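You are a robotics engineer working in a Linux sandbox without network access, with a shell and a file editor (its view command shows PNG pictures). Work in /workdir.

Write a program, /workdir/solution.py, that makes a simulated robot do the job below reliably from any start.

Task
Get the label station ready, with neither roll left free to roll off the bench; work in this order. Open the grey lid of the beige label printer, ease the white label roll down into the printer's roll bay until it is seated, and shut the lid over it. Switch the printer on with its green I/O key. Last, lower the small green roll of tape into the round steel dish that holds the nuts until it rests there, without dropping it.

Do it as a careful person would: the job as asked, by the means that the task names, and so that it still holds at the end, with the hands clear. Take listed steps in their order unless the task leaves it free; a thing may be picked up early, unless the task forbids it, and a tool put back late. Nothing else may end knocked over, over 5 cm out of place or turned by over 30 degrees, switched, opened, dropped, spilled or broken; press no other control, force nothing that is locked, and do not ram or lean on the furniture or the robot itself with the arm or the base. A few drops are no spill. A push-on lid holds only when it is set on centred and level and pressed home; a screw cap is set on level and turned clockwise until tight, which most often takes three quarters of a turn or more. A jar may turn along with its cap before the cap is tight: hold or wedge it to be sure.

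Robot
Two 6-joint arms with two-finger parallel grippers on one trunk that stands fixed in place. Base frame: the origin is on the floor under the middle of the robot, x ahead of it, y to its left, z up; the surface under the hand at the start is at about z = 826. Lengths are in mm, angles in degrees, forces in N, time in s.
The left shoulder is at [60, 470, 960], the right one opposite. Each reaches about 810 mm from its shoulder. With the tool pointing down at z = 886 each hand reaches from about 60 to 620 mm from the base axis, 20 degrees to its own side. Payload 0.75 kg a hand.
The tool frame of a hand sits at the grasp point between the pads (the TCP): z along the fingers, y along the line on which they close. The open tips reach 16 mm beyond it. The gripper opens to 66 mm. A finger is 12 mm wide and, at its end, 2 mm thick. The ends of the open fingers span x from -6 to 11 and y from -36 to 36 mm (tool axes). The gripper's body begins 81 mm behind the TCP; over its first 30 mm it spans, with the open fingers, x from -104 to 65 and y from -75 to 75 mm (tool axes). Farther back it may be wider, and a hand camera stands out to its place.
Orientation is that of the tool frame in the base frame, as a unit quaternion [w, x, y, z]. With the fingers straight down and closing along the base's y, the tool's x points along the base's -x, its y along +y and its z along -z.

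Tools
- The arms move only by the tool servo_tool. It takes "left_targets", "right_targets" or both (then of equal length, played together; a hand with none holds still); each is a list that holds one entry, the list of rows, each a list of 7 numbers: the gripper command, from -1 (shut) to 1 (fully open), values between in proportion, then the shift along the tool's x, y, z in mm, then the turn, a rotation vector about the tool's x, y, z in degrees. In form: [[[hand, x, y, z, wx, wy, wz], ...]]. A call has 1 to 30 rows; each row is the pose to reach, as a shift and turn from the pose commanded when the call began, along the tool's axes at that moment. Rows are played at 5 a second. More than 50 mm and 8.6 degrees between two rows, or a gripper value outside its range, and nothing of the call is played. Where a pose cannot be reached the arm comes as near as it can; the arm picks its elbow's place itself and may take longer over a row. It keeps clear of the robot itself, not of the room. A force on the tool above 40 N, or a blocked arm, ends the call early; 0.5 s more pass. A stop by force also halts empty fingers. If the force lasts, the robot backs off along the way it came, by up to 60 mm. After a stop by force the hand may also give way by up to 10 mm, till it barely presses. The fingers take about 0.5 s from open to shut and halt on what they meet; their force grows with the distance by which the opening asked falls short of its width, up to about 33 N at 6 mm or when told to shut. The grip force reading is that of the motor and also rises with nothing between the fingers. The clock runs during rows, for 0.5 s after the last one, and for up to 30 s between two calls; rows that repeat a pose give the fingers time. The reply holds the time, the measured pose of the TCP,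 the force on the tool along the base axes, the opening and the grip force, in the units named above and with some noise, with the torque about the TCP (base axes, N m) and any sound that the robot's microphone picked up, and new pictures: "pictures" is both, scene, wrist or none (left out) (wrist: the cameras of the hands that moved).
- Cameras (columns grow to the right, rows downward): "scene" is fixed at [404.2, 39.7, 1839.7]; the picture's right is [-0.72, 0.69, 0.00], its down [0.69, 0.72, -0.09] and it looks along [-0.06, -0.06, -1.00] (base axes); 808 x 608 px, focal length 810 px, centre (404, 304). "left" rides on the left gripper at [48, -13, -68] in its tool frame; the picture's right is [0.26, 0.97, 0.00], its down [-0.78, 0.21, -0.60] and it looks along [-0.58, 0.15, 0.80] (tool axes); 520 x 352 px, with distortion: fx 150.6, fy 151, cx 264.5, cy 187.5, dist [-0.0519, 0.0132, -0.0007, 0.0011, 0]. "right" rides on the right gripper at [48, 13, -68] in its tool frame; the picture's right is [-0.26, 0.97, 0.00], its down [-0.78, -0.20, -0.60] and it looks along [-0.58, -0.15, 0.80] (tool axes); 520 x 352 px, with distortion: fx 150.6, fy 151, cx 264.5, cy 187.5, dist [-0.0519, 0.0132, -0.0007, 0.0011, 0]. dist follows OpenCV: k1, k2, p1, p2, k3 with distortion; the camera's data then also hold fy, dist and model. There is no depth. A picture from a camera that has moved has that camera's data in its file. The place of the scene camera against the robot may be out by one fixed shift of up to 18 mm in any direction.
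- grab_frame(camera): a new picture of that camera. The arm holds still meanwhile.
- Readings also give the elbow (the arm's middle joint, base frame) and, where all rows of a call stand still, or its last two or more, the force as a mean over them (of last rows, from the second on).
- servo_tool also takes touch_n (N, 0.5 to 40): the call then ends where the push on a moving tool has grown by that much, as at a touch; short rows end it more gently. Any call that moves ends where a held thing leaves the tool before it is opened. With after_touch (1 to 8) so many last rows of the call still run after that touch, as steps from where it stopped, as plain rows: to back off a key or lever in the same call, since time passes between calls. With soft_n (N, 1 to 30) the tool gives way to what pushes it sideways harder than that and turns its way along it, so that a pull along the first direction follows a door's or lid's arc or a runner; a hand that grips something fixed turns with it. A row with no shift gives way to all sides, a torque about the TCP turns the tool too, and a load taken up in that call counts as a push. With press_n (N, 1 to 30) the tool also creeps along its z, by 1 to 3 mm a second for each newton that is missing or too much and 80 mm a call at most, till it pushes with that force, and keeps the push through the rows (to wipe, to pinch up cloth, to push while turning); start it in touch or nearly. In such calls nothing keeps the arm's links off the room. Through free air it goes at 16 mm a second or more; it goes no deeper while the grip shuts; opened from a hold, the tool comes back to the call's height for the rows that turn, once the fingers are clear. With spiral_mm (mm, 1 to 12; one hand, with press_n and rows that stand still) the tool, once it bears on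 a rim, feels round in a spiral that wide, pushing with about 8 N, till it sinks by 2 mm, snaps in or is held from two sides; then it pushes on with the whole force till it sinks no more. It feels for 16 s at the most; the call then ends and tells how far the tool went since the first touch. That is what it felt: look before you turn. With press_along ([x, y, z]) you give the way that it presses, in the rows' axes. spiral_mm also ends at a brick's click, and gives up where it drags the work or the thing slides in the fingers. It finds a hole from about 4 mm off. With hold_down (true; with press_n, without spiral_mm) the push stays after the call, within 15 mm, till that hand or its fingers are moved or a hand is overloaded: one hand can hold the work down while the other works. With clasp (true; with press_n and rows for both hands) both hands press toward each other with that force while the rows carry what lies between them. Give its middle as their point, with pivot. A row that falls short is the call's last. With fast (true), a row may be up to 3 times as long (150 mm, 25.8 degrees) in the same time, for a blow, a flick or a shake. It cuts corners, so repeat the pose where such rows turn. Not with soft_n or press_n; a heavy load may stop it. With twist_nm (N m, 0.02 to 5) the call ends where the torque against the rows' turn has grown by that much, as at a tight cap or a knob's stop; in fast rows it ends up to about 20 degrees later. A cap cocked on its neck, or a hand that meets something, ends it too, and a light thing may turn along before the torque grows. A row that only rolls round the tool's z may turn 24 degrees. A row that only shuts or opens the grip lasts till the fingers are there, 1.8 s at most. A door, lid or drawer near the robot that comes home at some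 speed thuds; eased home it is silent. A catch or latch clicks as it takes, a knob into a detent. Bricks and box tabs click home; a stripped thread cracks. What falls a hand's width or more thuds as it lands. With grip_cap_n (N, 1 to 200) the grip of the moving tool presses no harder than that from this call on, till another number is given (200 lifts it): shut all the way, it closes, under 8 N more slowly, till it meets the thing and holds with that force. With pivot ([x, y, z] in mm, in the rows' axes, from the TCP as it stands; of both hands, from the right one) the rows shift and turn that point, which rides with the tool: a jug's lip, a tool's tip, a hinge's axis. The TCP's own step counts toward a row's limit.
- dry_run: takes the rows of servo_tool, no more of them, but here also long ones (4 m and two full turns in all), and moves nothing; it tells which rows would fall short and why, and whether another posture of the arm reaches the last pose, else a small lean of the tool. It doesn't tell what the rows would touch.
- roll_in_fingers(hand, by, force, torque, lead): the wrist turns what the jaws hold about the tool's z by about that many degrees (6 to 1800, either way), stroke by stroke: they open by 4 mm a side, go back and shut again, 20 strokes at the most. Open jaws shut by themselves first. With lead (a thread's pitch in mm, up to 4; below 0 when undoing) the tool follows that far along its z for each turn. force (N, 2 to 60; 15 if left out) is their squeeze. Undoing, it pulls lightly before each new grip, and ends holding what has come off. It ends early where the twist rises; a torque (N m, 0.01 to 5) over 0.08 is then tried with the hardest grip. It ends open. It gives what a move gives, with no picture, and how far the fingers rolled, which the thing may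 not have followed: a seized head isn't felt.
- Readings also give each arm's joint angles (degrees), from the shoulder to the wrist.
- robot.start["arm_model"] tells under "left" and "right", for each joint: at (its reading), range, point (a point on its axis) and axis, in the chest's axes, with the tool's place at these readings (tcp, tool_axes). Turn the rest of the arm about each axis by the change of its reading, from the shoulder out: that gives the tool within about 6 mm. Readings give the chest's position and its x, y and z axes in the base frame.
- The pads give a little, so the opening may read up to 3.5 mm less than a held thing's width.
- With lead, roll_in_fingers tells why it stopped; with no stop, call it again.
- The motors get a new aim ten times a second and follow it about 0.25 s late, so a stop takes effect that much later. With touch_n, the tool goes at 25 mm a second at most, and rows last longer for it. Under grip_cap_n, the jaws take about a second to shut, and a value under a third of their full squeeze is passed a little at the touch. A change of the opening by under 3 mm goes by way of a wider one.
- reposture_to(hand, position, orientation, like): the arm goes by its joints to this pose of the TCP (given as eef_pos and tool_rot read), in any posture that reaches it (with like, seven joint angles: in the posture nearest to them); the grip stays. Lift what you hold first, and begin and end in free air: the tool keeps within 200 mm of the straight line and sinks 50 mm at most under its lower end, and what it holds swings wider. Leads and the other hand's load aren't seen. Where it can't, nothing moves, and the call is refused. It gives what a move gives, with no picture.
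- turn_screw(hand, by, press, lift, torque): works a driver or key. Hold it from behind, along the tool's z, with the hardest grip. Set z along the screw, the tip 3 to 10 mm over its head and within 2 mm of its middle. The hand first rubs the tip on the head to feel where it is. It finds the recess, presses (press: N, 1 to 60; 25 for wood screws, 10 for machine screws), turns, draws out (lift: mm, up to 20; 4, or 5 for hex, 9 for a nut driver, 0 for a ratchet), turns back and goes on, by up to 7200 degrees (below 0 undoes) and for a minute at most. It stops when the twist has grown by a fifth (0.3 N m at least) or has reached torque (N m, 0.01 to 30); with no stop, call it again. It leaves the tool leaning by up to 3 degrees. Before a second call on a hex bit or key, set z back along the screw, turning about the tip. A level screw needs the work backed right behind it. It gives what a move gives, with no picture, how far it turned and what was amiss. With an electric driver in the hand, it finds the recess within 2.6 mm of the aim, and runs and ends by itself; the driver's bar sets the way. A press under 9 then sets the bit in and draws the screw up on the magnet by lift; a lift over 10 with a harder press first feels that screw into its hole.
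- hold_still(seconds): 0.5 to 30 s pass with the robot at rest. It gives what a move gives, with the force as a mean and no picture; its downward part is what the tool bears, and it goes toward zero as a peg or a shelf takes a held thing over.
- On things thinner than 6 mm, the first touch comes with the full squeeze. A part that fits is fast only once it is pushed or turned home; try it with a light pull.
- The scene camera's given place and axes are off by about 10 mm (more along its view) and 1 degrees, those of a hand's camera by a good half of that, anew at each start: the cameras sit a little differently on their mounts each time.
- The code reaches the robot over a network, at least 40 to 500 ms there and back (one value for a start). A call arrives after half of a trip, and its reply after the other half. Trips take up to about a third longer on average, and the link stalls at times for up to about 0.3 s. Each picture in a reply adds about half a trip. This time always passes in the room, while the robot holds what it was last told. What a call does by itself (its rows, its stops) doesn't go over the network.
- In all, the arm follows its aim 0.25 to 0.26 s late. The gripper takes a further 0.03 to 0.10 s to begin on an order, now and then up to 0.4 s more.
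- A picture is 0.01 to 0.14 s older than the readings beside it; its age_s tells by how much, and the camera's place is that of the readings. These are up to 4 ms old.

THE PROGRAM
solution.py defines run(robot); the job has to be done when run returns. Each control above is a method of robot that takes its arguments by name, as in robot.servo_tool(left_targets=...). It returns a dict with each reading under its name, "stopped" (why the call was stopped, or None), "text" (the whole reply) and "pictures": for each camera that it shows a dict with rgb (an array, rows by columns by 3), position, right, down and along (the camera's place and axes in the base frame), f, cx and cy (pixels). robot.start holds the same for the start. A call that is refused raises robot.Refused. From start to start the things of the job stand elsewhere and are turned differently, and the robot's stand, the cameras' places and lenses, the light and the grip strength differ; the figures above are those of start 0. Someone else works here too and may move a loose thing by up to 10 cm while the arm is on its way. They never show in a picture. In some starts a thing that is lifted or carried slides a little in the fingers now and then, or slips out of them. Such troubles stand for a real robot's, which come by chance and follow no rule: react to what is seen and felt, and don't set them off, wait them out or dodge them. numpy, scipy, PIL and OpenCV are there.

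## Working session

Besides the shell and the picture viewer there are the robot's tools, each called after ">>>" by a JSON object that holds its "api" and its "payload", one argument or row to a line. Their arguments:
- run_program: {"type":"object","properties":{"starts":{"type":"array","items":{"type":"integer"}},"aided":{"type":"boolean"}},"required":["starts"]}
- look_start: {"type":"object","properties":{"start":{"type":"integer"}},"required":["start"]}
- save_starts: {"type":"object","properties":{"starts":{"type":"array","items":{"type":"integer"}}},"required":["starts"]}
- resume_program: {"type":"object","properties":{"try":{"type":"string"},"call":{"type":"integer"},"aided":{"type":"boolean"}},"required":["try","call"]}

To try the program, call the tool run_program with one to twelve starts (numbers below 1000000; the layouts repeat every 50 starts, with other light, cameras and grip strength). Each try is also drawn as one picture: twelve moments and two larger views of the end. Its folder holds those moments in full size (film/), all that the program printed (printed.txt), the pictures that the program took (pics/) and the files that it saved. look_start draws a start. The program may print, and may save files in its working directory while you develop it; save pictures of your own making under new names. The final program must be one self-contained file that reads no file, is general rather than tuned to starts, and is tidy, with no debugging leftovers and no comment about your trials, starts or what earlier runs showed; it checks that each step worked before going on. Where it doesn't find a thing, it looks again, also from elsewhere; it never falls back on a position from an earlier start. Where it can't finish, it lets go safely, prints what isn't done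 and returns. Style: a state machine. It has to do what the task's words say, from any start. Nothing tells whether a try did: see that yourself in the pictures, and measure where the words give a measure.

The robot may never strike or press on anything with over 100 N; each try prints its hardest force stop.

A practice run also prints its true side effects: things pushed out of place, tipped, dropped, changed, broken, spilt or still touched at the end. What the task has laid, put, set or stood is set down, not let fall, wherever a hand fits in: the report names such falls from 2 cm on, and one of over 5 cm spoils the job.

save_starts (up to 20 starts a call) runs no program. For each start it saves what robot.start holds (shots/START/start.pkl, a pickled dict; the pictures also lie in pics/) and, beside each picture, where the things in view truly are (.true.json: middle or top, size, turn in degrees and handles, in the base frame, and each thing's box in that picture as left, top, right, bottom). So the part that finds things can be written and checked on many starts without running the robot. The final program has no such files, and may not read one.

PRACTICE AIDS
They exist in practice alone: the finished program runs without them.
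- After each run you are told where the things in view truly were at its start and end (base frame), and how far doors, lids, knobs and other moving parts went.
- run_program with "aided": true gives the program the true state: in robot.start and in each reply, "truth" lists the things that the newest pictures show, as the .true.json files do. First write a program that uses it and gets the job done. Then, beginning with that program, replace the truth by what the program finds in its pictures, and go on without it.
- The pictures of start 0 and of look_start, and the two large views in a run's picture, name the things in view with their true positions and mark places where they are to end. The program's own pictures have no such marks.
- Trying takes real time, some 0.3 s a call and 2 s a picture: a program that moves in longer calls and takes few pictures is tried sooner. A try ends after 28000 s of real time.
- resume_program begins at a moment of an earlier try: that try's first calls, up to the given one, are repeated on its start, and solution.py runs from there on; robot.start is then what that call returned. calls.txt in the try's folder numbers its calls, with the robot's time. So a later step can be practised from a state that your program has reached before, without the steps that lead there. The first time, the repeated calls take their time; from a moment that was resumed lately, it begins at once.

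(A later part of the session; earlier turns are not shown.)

View /workdir/dev/c.jpg

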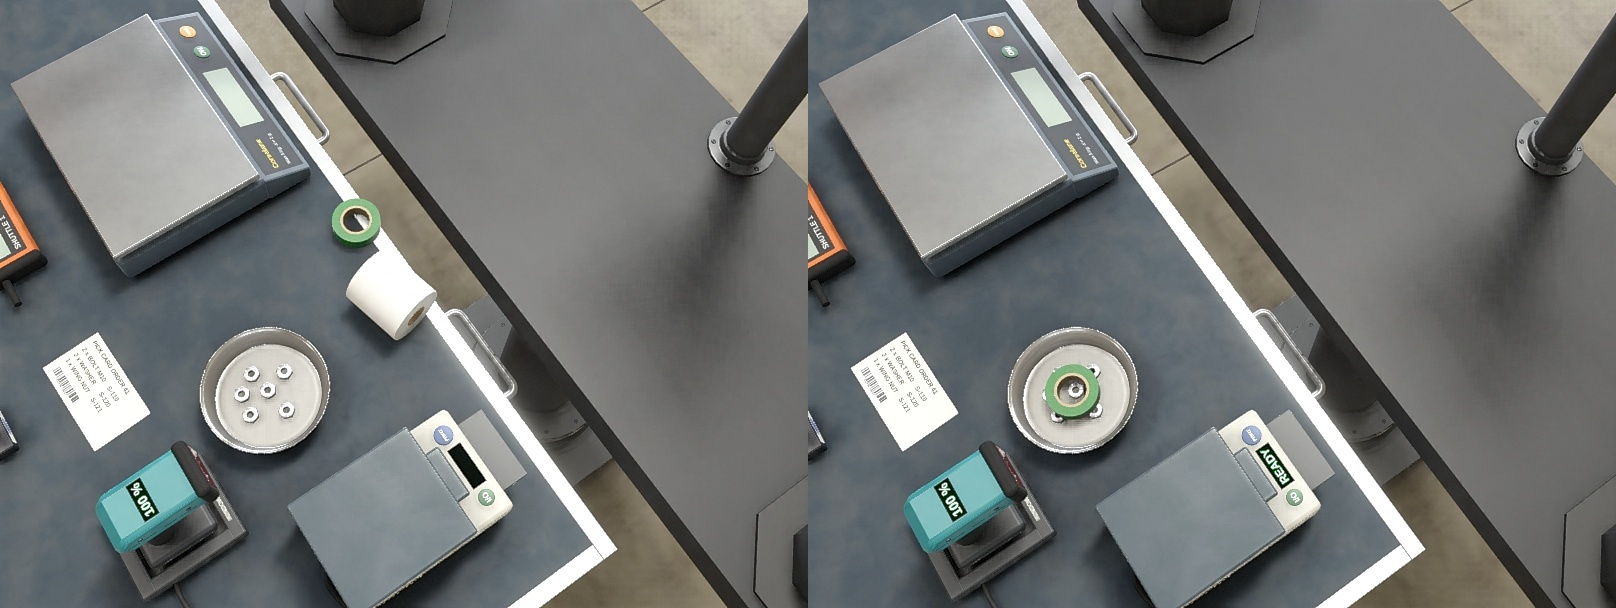

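>>> {"api": "run_program", "payload": {
  "starts": [4038,4039,4040,4041,4042,4043,4044,4045,4046,4047,4048,4049]
}}

```text
start 4038: the program ran to its end; ended at 351 s after 151 calls; force stops 0; side effects: none; picture: runs/053_start4038/film.png
truly, at the start (base frame, mm): printer lid middle [407.0, 95.0, 928.0], turned to -0.0 degrees (shut 0.0, open 105.0); label roll middle [293.0, -150.0, 864.0], turned 75.0 degrees; printer power key middle [305.0, 135.0, 901.0], slid to -0.0 (shut 0.0, open 2.0); insulating tape middle [420.0, -243.0, 835.0], turned 85.0 degrees; parts dish top [440.0, -110.0, 840.0], turned -90.0 degrees; print key middle [305.0, 55.0, 901.0], slid to -0.0 (shut 0.0, open 2.0); label printer middle [367.0, 95.0, 864.0], turned -90.0 degrees; nut middle [410.0, -122.0, 844.0], turned 25.0 degrees; nut middle [432.0, -80.0, 844.0], turned -21.0 degrees; nut middle [438.0, -113.0, 844.0], turned 2.0 degrees; nut middle [444.0, -141.0, 844.0], turned -90.0 degrees; steel parts dish middle [440.0, -110.0, 847.0], turned -90.0 degrees; nut middle [466.0, -126.0, 844.0], turned -67.0 degrees; nut middle [470.0, -99.0, 844.0], turned -44.0 degrees; label printer plug middle [535.0, 263.0, 906.0], turned 0.0 degrees; barcode scanner middle [588.0, -40.0, 922.0], turned -90.0 degrees
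truly, at the end (base frame, mm): printer lid middle [407.0, 96.0, 928.0], turned to -0.0 degrees (shut 0.0, open 105.0); printer's roll bay top [407.0, 96.0, 838.0], turned -90.0 degrees; printer power key middle [305.0, 135.0, 901.0], slid to -0.0 (shut 0.0, open 2.0); insulating tape middle [441.0, -107.0, 857.0], turned 101.0 degrees; parts dish top [440.0, -110.0, 840.0], turned -90.0 degrees; scale power key middle [272.0, -560.0, 869.0], slid to -0.0 (shut 0.0, open 2.0); tare key middle [272.0, -600.0, 869.0], slid to -0.0 (shut 0.0, open 2.0); parts scale middle [375.0, -485.0, 863.0], turned -90.0 degrees
truly, parts that move: printer lid turns from 0 (shut) to 105 (open) degrees: -0 at the start, -0 to 94 on the way, -0 at the end; printer power key slides from 0 (shut) to 2 (open) mm: -0 at the start, -0 to 1.5 on the way, -0 at the end; print key slides from 0 (shut) to 2 (open) mm: -0 at the start, -0 to -0 on the way, -0 at the end; scale power key slides from 0 (shut) to 2 (open) mm: -0 at the start, -0 to -0 on the way, -0 at the end; tare key slides from 0 (shut) to 2 (open) mm: -0 at the start, -0 to -0 on the way, -0 at the end; scanner trigger slides from 0 (shut) to 4 (open) mm: -0 at the start, -0 to -0 on the way, -0 at the end; left bench drawer slides from 0 (shut) to 360 (open) mm: 0 at the start, 0 to 0 on the way, 0 at the end
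The label station is ready.

start 4039: the program ran to its end; ended at 409 s after 182 calls; force stops 1, the hardest at 40 N; side effects: none; picture: runs/053_start4039/film.png
truly, at the start (base frame, mm): printer lid middle [457.0, 95.0, 928.0], turned to -0.0 degrees (shut 0.0, open 105.0); label roll middle [293.0, -127.0, 864.0], turned 23.0 degrees; printer power key middle [355.0, 135.0, 901.0], slid to -0.0 (shut 0.0, open 2.0); insulating tape middle [383.0, -274.0, 835.0], turned 111.0 degrees; parts dish top [490.0, -110.0, 840.0], turned -90.0 degrees; print key middle [355.0, 55.0, 901.0], slid to -0.0 (shut 0.0, open 2.0); label printer middle [417.0, 95.0, 864.0], turned -90.0 degrees; nut middle [460.0, -122.0, 844.0], turned 25.0 degrees; nut middle [482.0, -80.0, 844.0], turned -21.0 degrees; nut middle [488.0, -113.0, 844.0], turned 2.0 degrees; nut middle [494.0, -141.0, 844.0], turned -90.0 degrees; steel parts dish middle [490.0, -110.0, 847.0], turned -90.0 degrees; nut middle [516.0, -126.0, 844.0], turned -67.0 degrees; nut middle [520.0, -99.0, 844.0], turned -44.0 degrees; label printer plug middle [585.0, 263.0, 906.0], turned 0.0 degrees
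truly, at the end (base frame, mm): printer lid middle [457.0, 95.0, 928.0], turned to -0.0 degrees (shut 0.0, open 105.0); printer's roll bay top [457.0, 95.0, 838.0], turned -90.0 degrees; printer power key middle [355.0, 135.0, 901.0], slid to -0.0 (shut 0.0, open 2.0); insulating tape middle [492.0, -109.0, 857.0], turned 110.0 degrees; parts dish top [490.0, -110.0, 840.0], turned -90.0 degrees; scale power key middle [322.0, -560.0, 869.0], slid to -0.0 (shut 0.0, open 2.0); tare key middle [322.0, -600.0, 869.0], slid to -0.0 (shut 0.0, open 2.0); parts scale middle [425.0, -485.0, 863.0], turned -90.0 degrees
truly, parts that move: printer lid turns from 0 (shut) to 105 (open) degrees: -0 at the start, -0 to 93.4 on the way, -0 at the end; printer power key slides from 0 (shut) to 2 (open) mm: -0 at the start, -0 to 1.1 on the way, -0 at the end; print key slides from 0 (shut) to 2 (open) mm: -0 at the start, -0 to -0 on the way, -0 at the end; scale power key slides from 0 (shut) to 2 (open) mm: -0 at the start, -0 to -0 on the way, -0 at the end; tare key slides from 0 (shut) to 2 (open) mm: -0 at the start, -0 to -0 on the way, -0 at the end; scanner trigger slides from 0 (shut) to 4 (open) mm: -0 at the start, -0 to -0 on the way, -0 at the end; left bench drawer slides from 0 (shut) to 360 (open) mm: 0 at the start, 0 to 0 on the way, 0 at the end; right bench drawer slides from 0 (shut) to 360 (open) mm: 0 at the start, 0 to 0 on the way, 0 at the end
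switch_on: the left arm stopped: stopped in row 4 (left hand): the force on the tool passed its limit at 40 N (the readings are from after the stop); the commanded pose is now the measured one
The label station is ready.

start 4040: the program ran to its end; ended at 423 s after 169 calls; force stops 0; side effects: none; picture: runs/053_start4040/film.png
truly, at the start (base frame, mm): printer lid middle [457.0, 95.0, 928.0], turned to -0.0 degrees (shut 0.0, open 105.0); label roll middle [316.0, -70.0, 864.0], turned -52.0 degrees; printer power key middle [355.0, 135.0, 901.0], slid to -0.0 (shut 0.0, open 2.0); insulating tape middle [462.0, -255.0, 835.0], turned -22.0 degrees; parts dish top [490.0, -110.0, 840.0], turned -90.0 degrees; print key middle [355.0, 55.0, 901.0], slid to -0.0 (shut 0.0, open 2.0); label printer middle [417.0, 95.0, 864.0], turned -90.0 degrees; nut middle [460.0, -122.0, 844.0], turned 25.0 degrees; nut middle [488.0, -113.0, 844.0], turned 2.0 degrees; nut middle [482.0, -80.0, 844.0], turned -21.0 degrees; nut middle [494.0, -141.0, 844.0], turned -90.0 degrees; steel parts dish middle [490.0, -110.0, 847.0], turned -90.0 degrees; nut middle [516.0, -126.0, 844.0], turned -67.0 degrees; nut middle [520.0, -99.0, 844.0], turned -44.0 degrees; label printer plug middle [585.0, 263.0, 906.0], turned 0.0 degrees; label printer cord middle [559.0, 187.0, 836.0]
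truly, at the end (base frame, mm): printer lid middle [457.0, 95.0, 928.0], turned to -0.0 degrees (shut 0.0, open 105.0); printer's roll bay top [457.0, 95.0, 838.0], turned -90.0 degrees; printer power key middle [355.0, 135.0, 901.0], slid to -0.0 (shut 0.0, open 2.0); insulating tape middle [494.0, -109.0, 857.0], turned -20.0 degrees; parts dish top [490.0, -110.0, 840.0], turned -90.0 degrees; scale power key middle [322.0, -560.0, 869.0], slid to -0.0 (shut 0.0, open 2.0); tare key middle [322.0, -600.0, 869.0], slid to -0.0 (shut 0.0, open 2.0); parts scale middle [425.0, -485.0, 863.0], turned -90.0 degrees
truly, parts that move: printer lid turns from 0 (shut) to 105 (open) degrees: -0 at the start, -0 to 94.1 on the way, -0 at the end; printer power key slides from 0 (shut) to 2 (open) mm: -0 at the start, -0 to 1.5 on the way, -0 at the end; print key slides from 0 (shut) to 2 (open) mm: -0 at the start, -0 to -0 on the way, -0 at the end; scale power key slides from 0 (shut) to 2 (open) mm: -0 at the start, -0 to -0 on the way, -0 at the end; tare key slides from 0 (shut) to 2 (open) mm: -0 at the start, -0 to -0 on the way, -0 at the end; left bench drawer slides from 0 (shut) to 360 (open) mm: 0 at the start, 0 to 0 on the way, 0 at the end; scanner trigger slides from 0 (shut) to 4 (open) mm: -0 at the start, -0 to -0 on the way, -0 at the end
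The label roll is not seated.
The label station is ready.

start 4041: the program ran to its end; ended at 349 s after 157 calls; force stops 0; side effects: none; picture: runs/053_start4041/film.png
truly, at the start (base frame, mm): printer lid middle [457.0, 95.0, 928.0], turned to -0.0 degrees (shut 0.0, open 105.0); label roll middle [321.0, -198.0, 864.0], turned -56.0 degrees; printer power key middle [355.0, 135.0, 901.0], slid to -0.0 (shut 0.0, open 2.0); insulating tape middle [440.0, -273.0, 835.0], turned -139.0 degrees; parts dish top [490.0, -110.0, 840.0], turned -90.0 degrees; print key middle [355.0, 55.0, 901.0], slid to -0.0 (shut 0.0, open 2.0); label printer middle [417.0, 95.0, 864.0], turned -90.0 degrees; nut middle [460.0, -122.0, 844.0], turned 25.0 degrees; nut middle [494.0, -141.0, 844.0], turned -90.0 degrees; nut middle [488.0, -113.0, 844.0], turned 2.0 degrees; nut middle [482.0, -80.0, 844.0], turned -21.0 degrees; steel parts dish middle [490.0, -110.0, 847.0], turned -90.0 degrees; nut middle [516.0, -126.0, 844.0], turned -67.0 degrees; nut middle [520.0, -99.0, 844.0], turned -44.0 degrees; label printer plug middle [585.0, 263.0, 906.0], turned 0.0 degrees; barcode scanner middle [638.0, -40.0, 922.0], turned -90.0 degrees
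truly, at the end (base frame, mm): printer lid middle [457.0, 95.0, 928.0], turned to -0.0 degrees (shut 0.0, open 105.0); printer's roll bay top [458.0, 95.0, 838.0], turned -90.0 degrees; printer power key middle [355.0, 135.0, 901.0], slid to -0.0 (shut 0.0, open 2.0); insulating tape middle [496.0, -110.0, 857.0], turned -141.0 degrees; parts dish top [490.0, -110.0, 840.0], turned -90.0 degrees; scale power key middle [322.0, -560.0, 869.0], slid to -0.0 (shut 0.0, open 2.0); tare key middle [322.0, -600.0, 869.0], slid to -0.0 (shut 0.0, open 2.0); parts scale middle [425.0, -485.0, 863.0], turned -90.0 degrees
truly, parts that move: printer lid turns from 0 (shut) to 105 (open) degrees: -0 at the start, -0 to 94.1 on the way, -0 at the end; printer power key slides from 0 (shut) to 2 (open) mm: -0 at the start, -0 to 1.5 on the way, -0 at the end; print key slides from 0 (shut) to 2 (open) mm: -0 at the start, -0 to -0 on the way, -0 at the end; scale power key slides from 0 (shut) to 2 (open) mm: -0 at the start, -0 to -0 on the way, -0 at the end; tare key slides from 0 (shut) to 2 (open) mm: -0 at the start, -0 to -0 on the way, -0 at the end; scanner trigger slides from 0 (shut) to 4 (open) mm: -0 at the start, -0 to -0 on the way, -0 at the end; left bench drawer slides from 0 (shut) to 360 (open) mm: 0 at the start, 0 to 0 on the way, 0 at the end; right bench drawer slides from 0 (shut) to 360 (open) mm: 0 at the start, 0 to 0 on the way, 0 at the end
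The label station is ready.

start 4042: the program ran to its end; ended at 430 s after 178 calls; force stops 0; side effects: none; picture: runs/053_start4042/film.png
truly, at the start (base frame, mm): printer lid middle [407.0, 45.0, 928.0], turned to -0.0 degrees (shut 0.0, open 105.0); label roll middle [289.0, -191.0, 864.0], turned -165.0 degrees; printer's roll bay top [408.0, 45.0, 838.0], turned -90.0 degrees; printer power key middle [305.0, 85.0, 901.0], slid to -0.0 (shut 0.0, open 2.0); insulating tape middle [295.0, -312.0, 835.0], turned 57.0 degrees; parts dish top [440.0, -160.0, 840.0], turned -90.0 degrees; print key middle [305.0, 5.0, 901.0], slid to -0.0 (shut 0.0, open 2.0); nut middle [410.0, -172.0, 844.0], turned 25.0 degrees; nut middle [444.0, -191.0, 844.0], turned -90.0 degrees; nut middle [438.0, -163.0, 844.0], turned 2.0 degrees; nut middle [432.0, -130.0, 844.0], turned -21.0 degrees; steel parts dish middle [440.0, -160.0, 847.0], turned -90.0 degrees; nut middle [466.0, -176.0, 844.0], turned -67.0 degrees; nut middle [470.0, -149.0, 844.0], turned -44.0 degrees; barcode scanner middle [588.0, -90.0, 922.0], turned -90.0 degrees; label printer middle [367.0, 45.0, 864.0], turned -90.0 degrees
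truly, at the end (base frame, mm): printer lid middle [407.0, 45.0, 928.0], turned to -0.0 degrees (shut 0.0, open 105.0); printer's roll bay top [408.0, 45.0, 838.0], turned -90.0 degrees; printer power key middle [305.0, 85.0, 901.0], slid to -0.0 (shut 0.0, open 2.0); insulating tape middle [441.0, -161.0, 857.0], turned 73.0 degrees; parts dish top [440.0, -160.0, 840.0], turned -90.0 degrees; scale power key middle [272.0, -610.0, 869.0], slid to -0.0 (shut 0.0, open 2.0); tare key middle [272.0, -650.0, 869.0], slid to -0.0 (shut 0.0, open 2.0); parts scale middle [375.0, -535.0, 863.0], turned -90.0 degrees
truly, parts that move: printer lid turns from 0 (shut) to 105 (open) degrees: -0 at the start, -0 to 93.2 on the way, -0 at the end; printer power key slides from 0 (shut) to 2 (open) mm: -0 at the start, -0 to 1.5 on the way, -0 at the end; print key slides from 0 (shut) to 2 (open) mm: -0 at the start, -0 to -0 on the way, -0 at the end; scale power key slides from 0 (shut) to 2 (open) mm: -0 at the start, -0 to -0 on the way, -0 at the end; tare key slides from 0 (shut) to 2 (open) mm: -0 at the start, -0 to -0 on the way, -0 at the end; scanner trigger slides from 0 (shut) to 4 (open) mm: -0 at the start, -0 to -0 on the way, -0 at the end; left bench drawer slides from 0 (shut) to 360 (open) mm: 0 at the start, 0 to 0 on the way, 0 at the end
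The label station is ready.

start 4043: the program ran to its end; ended at 345 s after 148 calls; force stops 0; side effects: none; picture: runs/053_start4043/film.png
truly, at the start (base frame, mm): printer lid middle [457.0, 95.0, 928.0], turned to -0.0 degrees (shut 0.0, open 105.0); label roll middle [349.0, -50.0, 864.0], turned 145.0 degrees; printer power key middle [355.0, 135.0, 901.0], slid to -0.0 (shut 0.0, open 2.0); insulating tape middle [341.0, -226.0, 835.0], turned -31.0 degrees; parts dish top [490.0, -110.0, 840.0], turned -90.0 degrees; print key middle [355.0, 55.0, 901.0], slid to -0.0 (shut 0.0, open 2.0); label printer middle [417.0, 95.0, 864.0], turned -90.0 degrees; nut middle [460.0, -122.0, 844.0], turned 25.0 degrees; nut middle [482.0, -80.0, 844.0], turned -21.0 degrees; nut middle [488.0, -113.0, 844.0], turned 2.0 degrees; nut middle [494.0, -141.0, 844.0], turned -90.0 degrees; steel parts dish middle [490.0, -110.0, 847.0], turned -90.0 degrees; nut middle [516.0, -126.0, 844.0], turned -67.0 degrees; nut middle [520.0, -99.0, 844.0], turned -44.0 degrees; barcode scanner middle [638.0, -40.0, 922.0], turned -90.0 degrees; label printer plug middle [585.0, 263.0, 906.0], turned 0.0 degrees
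truly, at the end (base frame, mm): printer lid middle [457.0, 95.0, 928.0], turned to -0.0 degrees (shut 0.0, open 105.0); printer's roll bay top [458.0, 95.0, 838.0], turned -90.0 degrees; printer power key middle [355.0, 135.0, 901.0], slid to -0.0 (shut 0.0, open 2.0); insulating tape middle [491.0, -109.0, 857.0], turned -34.0 degrees; parts dish top [490.0, -110.0, 840.0], turned -90.0 degrees; scale power key middle [322.0, -560.0, 869.0], slid to -0.0 (shut 0.0, open 2.0); tare key middle [322.0, -600.0, 869.0], slid to -0.0 (shut 0.0, open 2.0); parts scale middle [425.0, -485.0, 863.0], turned -90.0 degrees
truly, parts that move: printer lid turns from 0 (shut) to 105 (open) degrees: -0 at the start, -0 to 94.5 on the way, -0 at the end; printer power key slides from 0 (shut) to 2 (open) mm: -0 at the start, -0 to 1.5 on the way, -0 at the end; print key slides from 0 (shut) to 2 (open) mm: -0 at the start, -0 to -0 on the way, -0 at the end; scale power key slides from 0 (shut) to 2 (open) mm: -0 at the start, -0 to -0 on the way, -0 at the end; tare key slides from 0 (shut) to 2 (open) mm: -0 at the start, -0 to -0 on the way, -0 at the end; scanner trigger slides from 0 (shut) to 4 (open) mm: -0 at the start, -0 to -0 on the way, -0 at the end; left bench drawer slides from 0 (shut) to 360 (open) mm: 0 at the start, 0 to 0 on the way, 0 at the end
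The label station is ready.

start 4044: the program ran to its end; ended at 386 s after 170 calls; force stops 0; side effects: none; picture: runs/053_start4044/film.png
truly, at the start (base frame, mm): printer lid middle [457.0, 145.0, 928.0], turned to -0.0 degrees (shut 0.0, open 105.0); label roll middle [334.0, -35.0, 864.0], turned -80.0 degrees; printer power key middle [355.0, 185.0, 901.0], slid to -0.0 (shut 0.0, open 2.0); insulating tape middle [293.0, -210.0, 835.0], turned 106.0 degrees; parts dish top [490.0, -60.0, 840.0], turned -90.0 degrees; print key middle [355.0, 105.0, 901.0], slid to -0.0 (shut 0.0, open 2.0); label printer middle [417.0, 145.0, 864.0], turned -90.0 degrees; nut middle [460.0, -72.0, 844.0], turned 25.0 degrees; nut middle [488.0, -63.0, 844.0], turned 2.0 degrees; nut middle [494.0, -91.0, 844.0], turned -90.0 degrees; nut middle [482.0, -30.0, 844.0], turned -21.0 degrees; steel parts dish middle [490.0, -60.0, 847.0], turned -90.0 degrees; label printer plug middle [585.0, 313.0, 906.0], turned 0.0 degrees; nut middle [516.0, -76.0, 844.0], turned -67.0 degrees; nut middle [520.0, -49.0, 844.0], turned -44.0 degrees; label printer cord middle [559.0, 237.0, 836.0]
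truly, at the end (base frame, mm): printer lid middle [457.0, 145.0, 928.0], turned to -0.0 degrees (shut 0.0, open 105.0); printer power key middle [355.0, 185.0, 901.0], slid to -0.0 (shut 0.0, open 2.0); insulating tape middle [491.0, -58.0, 857.0], turned 119.0 degrees; parts dish top [490.0, -60.0, 840.0], turned -90.0 degrees; scale power key middle [322.0, -510.0, 869.0], slid to -0.0 (shut 0.0, open 2.0); tare key middle [322.0, -550.0, 869.0], slid to -0.0 (shut 0.0, open 2.0); parts scale middle [425.0, -435.0, 863.0], turned -90.0 degrees
truly, parts that move: printer lid turns from 0 (shut) to 105 (open) degrees: -0 at the start, -0 to 93.6 on the way, -0 at the end; printer power key slides from 0 (shut) to 2 (open) mm: -0 at the start, -0 to 1.5 on the way, -0 at the end; print key slides from 0 (shut) to 2 (open) mm: -0 at the start, -0 to -0 on the way, -0 at the end; scale power key slides from 0 (shut) to 2 (open) mm: -0 at the start, -0 to -0 on the way, -0 at the end; tare key slides from 0 (shut) to 2 (open) mm: -0 at the start, -0 to -0 on the way, -0 at the end; scanner trigger slides from 0 (shut) to 4 (open) mm: -0 at the start, -0 to -0 on the way, -0 at the end; left bench drawer slides from 0 (shut) to 360 (open) mm: 0 at the start, 0 to 0 on the way, 0 at the end; right bench drawer slides from 0 (shut) to 360 (open) mm: 0 at the start, 0 to 0 on the way, 0 at the end
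The label station is ready.

start 4045: the program ran to its end; ended at 470 s after 175 calls; force stops 0; side effects: none; picture: runs/053_start4045/film.png
truly, at the start (base frame, mm): printer lid middle [457.0, 95.0, 928.0], turned to -0.0 degrees (shut 0.0, open 105.0); label roll middle [349.0, -39.0, 864.0], turned 85.0 degrees; printer power key middle [355.0, 135.0, 901.0], slid to -0.0 (shut 0.0, open 2.0); insulating tape middle [382.0, -252.0, 835.0], turned -52.0 degrees; parts dish top [490.0, -110.0, 840.0], turned -90.0 degrees; print key middle [355.0, 55.0, 901.0], slid to -0.0 (shut 0.0, open 2.0); label printer middle [417.0, 95.0, 864.0], turned -90.0 degrees; nut middle [460.0, -122.0, 844.0], turned 25.0 degrees; nut middle [482.0, -80.0, 844.0], turned -21.0 degrees; nut middle [488.0, -113.0, 844.0], turned 2.0 degrees; nut middle [494.0, -141.0, 844.0], turned -90.0 degrees; steel parts dish middle [490.0, -110.0, 847.0], turned -90.0 degrees; nut middle [516.0, -126.0, 844.0], turned -67.0 degrees; nut middle [520.0, -99.0, 844.0], turned -44.0 degrees; label printer plug middle [585.0, 263.0, 906.0], turned 0.0 degrees; label printer cord middle [559.0, 187.0, 836.0]
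truly, at the end (base frame, mm): printer lid middle [457.0, 95.0, 928.0], turned to -0.0 degrees (shut 0.0, open 105.0); printer's roll bay top [457.0, 95.0, 838.0], turned -90.0 degrees; printer power key middle [355.0, 135.0, 901.0], slid to -0.0 (shut 0.0, open 2.0); insulating tape middle [491.0, -109.0, 857.0], turned -49.0 degrees; parts dish top [490.0, -110.0, 840.0], turned -90.0 degrees; scale power key middle [322.0, -560.0, 869.0], slid to -0.0 (shut 0.0, open 2.0); tare key middle [322.0, -600.0, 869.0], slid to -0.0 (shut 0.0, open 2.0); parts scale middle [425.0, -485.0, 863.0], turned -90.0 degrees
truly, parts that move: printer lid turns from 0 (shut) to 105 (open) degrees: -0 at the start, -0 to 94.8 on the way, -0 at the end; printer power key slides from 0 (shut) to 2 (open) mm: -0 at the start, -0 to 1.5 on the way, -0 at the end; print key slides from 0 (shut) to 2 (open) mm: -0 at the start, -0 to -0 on the way, -0 at the end; scale power key slides from 0 (shut) to 2 (open) mm: -0 at the start, -0 to -0 on the way, -0 at the end; tare key slides from 0 (shut) to 2 (open) mm: -0 at the start, -0 to -0 on the way, -0 at the end; scanner trigger slides from 0 (shut) to 4 (open) mm: -0 at the start, -0 to -0 on the way, -0 at the end; left bench drawer slides from 0 (shut) to 360 (open) mm: 0 at the start, 0 to 0 on the way, 0 at the end
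The label station is ready.

start 4046: the program ran to its end; ended at 418 s after 186 calls; force stops 0; side effects: none; picture: runs/053_start4046/film.png
truly, at the start (base frame, mm): printer lid middle [457.0, 95.0, 928.0], turned to -0.0 degrees (shut 0.0, open 105.0); label roll middle [344.0, -100.0, 864.0], turned 109.0 degrees; printer power key middle [355.0, 135.0, 901.0], slid to -0.0 (shut 0.0, open 2.0); insulating tape middle [298.0, -231.0, 835.0], turned -2.0 degrees; parts dish top [490.0, -110.0, 840.0], turned -90.0 degrees; print key middle [355.0, 55.0, 901.0], slid to -0.0 (shut 0.0, open 2.0); nut middle [460.0, -122.0, 844.0], turned 25.0 degrees; nut middle [482.0, -80.0, 844.0], turned -21.0 degrees; nut middle [488.0, -113.0, 844.0], turned 2.0 degrees; nut middle [494.0, -141.0, 844.0], turned -90.0 degrees; steel parts dish middle [490.0, -110.0, 847.0], turned -90.0 degrees; nut middle [516.0, -126.0, 844.0], turned -67.0 degrees; label printer middle [417.0, 95.0, 864.0], turned -90.0 degrees; nut middle [520.0, -99.0, 844.0], turned -44.0 degrees; label printer plug middle [585.0, 263.0, 906.0], turned 0.0 degrees
truly, at the end (base frame, mm): printer lid middle [457.0, 95.0, 928.0], turned to -0.0 degrees (shut 0.0, open 105.0); printer's roll bay top [458.0, 95.0, 838.0], turned -90.0 degrees; printer power key middle [355.0, 135.0, 901.0], slid to -0.0 (shut 0.0, open 2.0); insulating tape middle [491.0, -109.0, 857.0], turned 0.0 degrees; parts dish top [490.0, -110.0, 840.0], turned -90.0 degrees; scale power key middle [322.0, -560.0, 869.0], slid to -0.0 (shut 0.0, open 2.0); tare key middle [322.0, -600.0, 869.0], slid to -0.0 (shut 0.0, open 2.0); parts scale middle [425.0, -485.0, 863.0], turned -90.0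 degrees
truly, parts that move: printer lid turns from 0 (shut) to 105 (open) degrees: -0 at the start, -0 to 92.9 on the way, -0 at the end; printer power key slides from 0 (shut) to 2 (open) mm: -0 at the start, -0 to 1.5 on the way, -0 at the end; print key slides from 0 (shut) to 2 (open) mm: -0 at the start, -0 to -0 on the way, -0 at the end; scale power key slides from 0 (shut) to 2 (open) mm: -0 at the start, -0 to -0 on the way, -0 at the end; tare key slides from 0 (shut) to 2 (open) mm: -0 at the start, -0 to -0 on the way, -0 at the end; scanner trigger slides from 0 (shut) to 4 (open) mm: -0 at the start, -0 to -0 on the way, -0 at the end; left bench drawer slides from 0 (shut) to 360 (open) mm: 0 at the start, 0 to 0 on the way, 0 at the end; come key slides from 0 (shut) to 2 (open) mm: -0 at the start, -0 to -0 on the way, -0 at the end
A thing is not where it was; looking again.
The label station is ready.

start 4047: the program ran to its end; ended at 388 s after 175 calls; force stops 0; side effects: none; picture: runs/053_start4047/film.png
truly, at the start (base frame, mm): printer lid middle [457.0, 95.0, 928.0], turned to -0.0 degrees (shut 0.0, open 105.0); label roll middle [337.0, -251.0, 864.0], turned -97.0 degrees; printer power key middle [355.0, 135.0, 901.0], slid to -0.0 (shut 0.0, open 2.0); insulating tape middle [496.0, -279.0, 835.0], turned -123.0 degrees; parts dish top [490.0, -110.0, 840.0], turned -90.0 degrees; print key middle [355.0, 55.0, 901.0], slid to -0.0 (shut 0.0, open 2.0); label printer middle [417.0, 95.0, 864.0], turned -90.0 degrees; nut middle [460.0, -122.0, 844.0], turned 25.0 degrees; nut middle [482.0, -80.0, 844.0], turned -21.0 degrees; nut middle [488.0, -113.0, 844.0], turned 2.0 degrees; nut middle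 [494.0, -141.0, 844.0], turned -90.0 degrees; steel parts dish middle [490.0, -110.0, 847.0], turned -90.0 degrees; nut middle [516.0, -126.0, 844.0], turned -67.0 degrees; nut middle [520.0, -99.0, 844.0], turned -44.0 degrees; label printer plug middle [585.0, 263.0, 906.0], turned 0.0 degrees; label printer cord middle [559.0, 187.0, 836.0]
truly, at the end (base frame, mm): printer lid middle [457.0, 95.0, 928.0], turned to -0.0 degrees (shut 0.0, open 105.0); printer's roll bay top [457.0, 95.0, 838.0], turned -90.0 degrees; printer power key middle [355.0, 135.0, 901.0], slid to -0.0 (shut 0.0, open 2.0); insulating tape middle [492.0, -110.0, 857.0], turned -122.0 degrees; parts dish top [490.0, -110.0, 840.0], turned -90.0 degrees; scale power key middle [322.0, -560.0, 869.0], slid to -0.0 (shut 0.0, open 2.0); tare key middle [322.0, -600.0, 869.0], slid to -0.0 (shut 0.0, open 2.0); parts scale middle [425.0, -485.0, 863.0], turned -90.0 degrees
truly, parts that move: printer lid turns from 0 (shut) to 105 (open) degrees: -0 at the start, -0 to 94.9 on the way, -0 at the end; printer power key slides from 0 (shut) to 2 (open) mm: -0 at the start, -0 to 1.5 on the way, -0 at the end; print key slides from 0 (shut) to 2 (open) mm: -0 at the start, -0 to -0 on the way, -0 at the end; scale power key slides from 0 (shut) to 2 (open) mm: -0 at the start, -0 to -0 on the way, -0 at the end; tare key slides from 0 (shut) to 2 (open) mm: -0 at the start, -0 to -0 on the way, -0 at the end; scanner trigger slides from 0 (shut) to 4 (open) mm: -0 at the start, -0 to -0 on the way, -0 at the end; left bench drawer slides from 0 (shut) to 360 (open) mm: 0 at the start, 0 to 0 on the way, 0 at the end; come key slides from 0 (shut) to 2 (open) mm: -0 at the start, -0 to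 -0 on the way, -0 at the end
The label station is ready.

start 4048: the program ran to its end; ended at 428 s after 161 calls; force stops 0; side effects: none; picture: runs/053_start4048/film.png
truly, at the start (base frame, mm): printer lid middle [457.0, 45.0, 928.0], turned to -0.0 degrees (shut 0.0, open 105.0); label roll middle [314.0, -97.0, 864.0], turned -32.0 degrees; printer power key middle [355.0, 85.0, 901.0], slid to -0.0 (shut 0.0, open 2.0); insulating tape middle [327.0, -321.0, 835.0], turned -56.0 degrees; parts dish top [490.0, -160.0, 840.0], turned -90.0 degrees; print key middle [355.0, 5.0, 901.0], slid to -0.0 (shut 0.0, open 2.0); nut middle [460.0, -172.0, 844.0], turned 25.0 degrees; label printer middle [417.0, 45.0, 864.0], turned -90.0 degrees; nut middle [482.0, -130.0, 844.0], turned -21.0 degrees; nut middle [488.0, -163.0, 844.0], turned 2.0 degrees; steel parts dish middle [490.0, -160.0, 847.0], turned -90.0 degrees; nut middle [494.0, -191.0, 844.0], turned -90.0 degrees; nut middle [516.0, -176.0, 844.0], turned -67.0 degrees; nut middle [520.0, -149.0, 844.0], turned -44.0 degrees
truly, at the end (base frame, mm): printer lid middle [457.0, 45.0, 928.0], turned to -0.0 degrees (shut 0.0, open 105.0); printer's roll bay top [457.0, 45.0, 838.0], turned -90.0 degrees; printer power key middle [355.0, 85.0, 901.0], slid to -0.0 (shut 0.0, open 2.0); insulating tape middle [490.0, -159.0, 857.0], turned -56.0 degrees; parts dish top [490.0, -160.0, 840.0], turned -90.0 degrees; scale power key middle [322.0, -610.0, 869.0], slid to -0.0 (shut 0.0, open 2.0); tare key middle [322.0, -650.0, 869.0], slid to -0.0 (shut 0.0, open 2.0); parts scale middle [425.0, -535.0, 863.0], turned -90.0 degrees
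truly, parts that move: printer lid turns from 0 (shut) to 105 (open) degrees: -0 at the start, -0 to 93.9 on the way, -0 at the end; printer power key slides from 0 (shut) to 2 (open) mm: -0 at the start, -0 to 1.5 on the way, -0 at the end; print key slides from 0 (shut) to 2 (open) mm: -0 at the start, -0 to -0 on the way, -0 at the end; scale power key slides from 0 (shut) to 2 (open) mm: -0 at the start, -0 to -0 on the way, -0 at the end; tare key slides from 0 (shut) to 2 (open) mm: -0 at the start, -0 to -0 on the way, -0 at the end; scanner trigger slides from 0 (shut) to 4 (open) mm: -0 at the start, -0 to -0 on the way, -0 at the end; left bench drawer slides from 0 (shut) to 360 (open) mm: 0 at the start, 0 to 0 on the way, 0 at the end; right bench drawer slides from 0 (shut) to 360 (open) mm: 0 at the start, 0 to 0 on the way, 0 at the end
open_lid: the lid is not where it was
The label station is ready.

start 4049: the program ran to its end; ended at 409 s after 170 calls; force stops 0; side effects: none; picture: runs/053_start4049/film.png
truly, at the start (base frame, mm): printer lid middle [407.0, 145.0, 928.0], turned to -0.0 degrees (shut 0.0, open 105.0); label roll middle [271.0, -20.0, 864.0], turned 93.0 degrees; printer's roll bay top [408.0, 145.0, 838.0], turned -90.0 degrees; printer power key middle [305.0, 185.0, 901.0], slid to -0.0 (shut 0.0, open 2.0); insulating tape middle [412.0, -219.0, 835.0], turned 152.0 degrees; parts dish top [440.0, -60.0, 840.0], turned -90.0 degrees; print key middle [305.0, 105.0, 901.0], slid to -0.0 (shut 0.0, open 2.0); scale power key middle [272.0, -510.0, 869.0], slid to -0.0 (shut 0.0, open 2.0); tare key middle [272.0, -550.0, 869.0], slid to -0.0 (shut 0.0, open 2.0); parts scale middle [375.0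, -435.0, 863.0], turned -90.0 degrees; label printer middle [367.0, 145.0, 864.0], turned -90.0 degrees; nut middle [432.0, -30.0, 844.0], turned -21.0 degrees; nut middle [410.0, -72.0, 844.0], turned 25.0 degrees; nut middle [438.0, -63.0, 844.0], turned 2.0 degrees; steel parts dish middle [440.0, -60.0, 847.0], turned -90.0 degrees; nut middle [470.0, -49.0, 844.0], turned -44.0 degrees
truly, at the end (base frame, mm): printer lid middle [407.0, 145.0, 928.0], turned to -0.0 degrees (shut 0.0, open 105.0); printer power key middle [305.0, 185.0, 901.0], slid to -0.0 (shut 0.0, open 2.0); insulating tape middle [441.0, -60.0, 857.0], turned 167.0 degrees; parts dish top [440.0, -60.0, 840.0], turned -90.0 degrees; scale power key middle [272.0, -510.0, 869.0], slid to -0.0 (shut 0.0, open 2.0); tare key middle [272.0, -550.0, 869.0], slid to -0.0 (shut 0.0, open 2.0); parts scale middle [375.0, -435.0, 863.0], turned -90.0 degrees; label printer plug middle [535.0, 313.0, 906.0], turned 0.0 degrees
truly, parts that move: printer lid turns from 0 (shut) to 105 (open) degrees: -0 at the start, -0 to 94.6 on the way, -0 at the end; printer power key slides from 0 (shut) to 2 (open) mm: -0 at the start, -0 to 1.5 on the way, -0 at the end; print key slides from 0 (shut) to 2 (open) mm: -0 at the start, -0 to -0 on the way, -0 at the end; scale power key slides from 0 (shut) to 2 (open) mm: -0 at the start, -0 to -0 on the way, -0 at the end; tare key slides from 0 (shut) to 2 (open) mm: -0 at the start, -0 to -0 on the way, -0 at the end; come key slides from 0 (shut) to 2 (open) mm: -0 at the start, -0 to -0 on the way, -0 at the end; down key slides from 0 (shut) to 2 (open) mm: -0 at the start, -0 to -0 on the way, -0 at the end; remote power key slides from 0 (shut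) to 2 (open) mm: -0 at the start, -0 to -0 on the way, -0 at the end
The label station is ready.
```

```bash
cd /workdir && cmp solution.py dev/final_e.py && python dev/ends.py 053; ls runs/053_start4039/pics | grep png | tr '\n' ' '; echo; sed -n 120,165p runs/053_start4039/calls.txt | tr '\n' ';'
```

```text
000_left.png 000_right.png 000_scene.png 007_scene.png 011_left.png 018_left.png 027_left.png 030_left.png 032_left.png 039_right.png 043_right.png 046_right.png 054_right.png 058_right.png 060_scene.png 061_scene.png 071_left.png 073_left.png 078_left.png 084_scene.png 089_right.png 091_right.png 093_right.png 100_right.png 104_right.png 110_scene.png 115_left.png 117_left.png 119_left.png 125_left.png 134_left.png 141_left.png 147_left.png 151_scene.png 157_left.png 163_left.png 172_scene.png 175_left.png 186_scene.png 190_right.png 192_right.png 194_right.png 198_right.png 204_right.png 214_scene.png 
120 297.2 s grab_frame;121 302.6 s servo_tool;122 304.4 s reposture_to;123 304.5 s grab_frame;124 309.7 s servo_tool;125 311.8 s reposture_to;126 313.6 s reposture_to;127 315.4 s reposture_to;128 316.3 s reposture_to;129 316.4 s grab_frame;130 320.2 s servo_tool;131 321.2 s servo_tool;132 322.2 s servo_tool;133 323.3 s servo_tool;134 323.4 s grab_frame;135 332.0 s servo_tool;136 334.4 s servo_tool;137 336.2 s servo_tool;138 337.5 s reposture_to;139 339.4 s reposture_to;140 341.1 s reposture_to;141 342.9 s reposture_to;142 343.1 s grab_frame;143 348.2 s servo_tool;144 350.4 s reposture_to;145 350.5 s grab_frame;146 353.0 s servo_tool;147 354.0 s servo_tool;148 355.1 s servo_tool;149 356.1 s servo_tool;150 357.8 s servo_tool;151 359.0 s hold_still;152 361.2 s servo_tool;153 362.4 s hold_still;154 364.6 s reposture_to;155 364.7 s grab_frame;156 371.0 s servo_tool;157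 372.9 s reposture_to;158 373.8 s servo_tool;159 373.9 s grab_frame;160 375.6 s servo_tool;161 375.9 s grab_frame;162 377.5 s servo_tool;163 377.7 s grab_frame;164 380.8 s servo_tool;165 382.1 s servo_tool;
```

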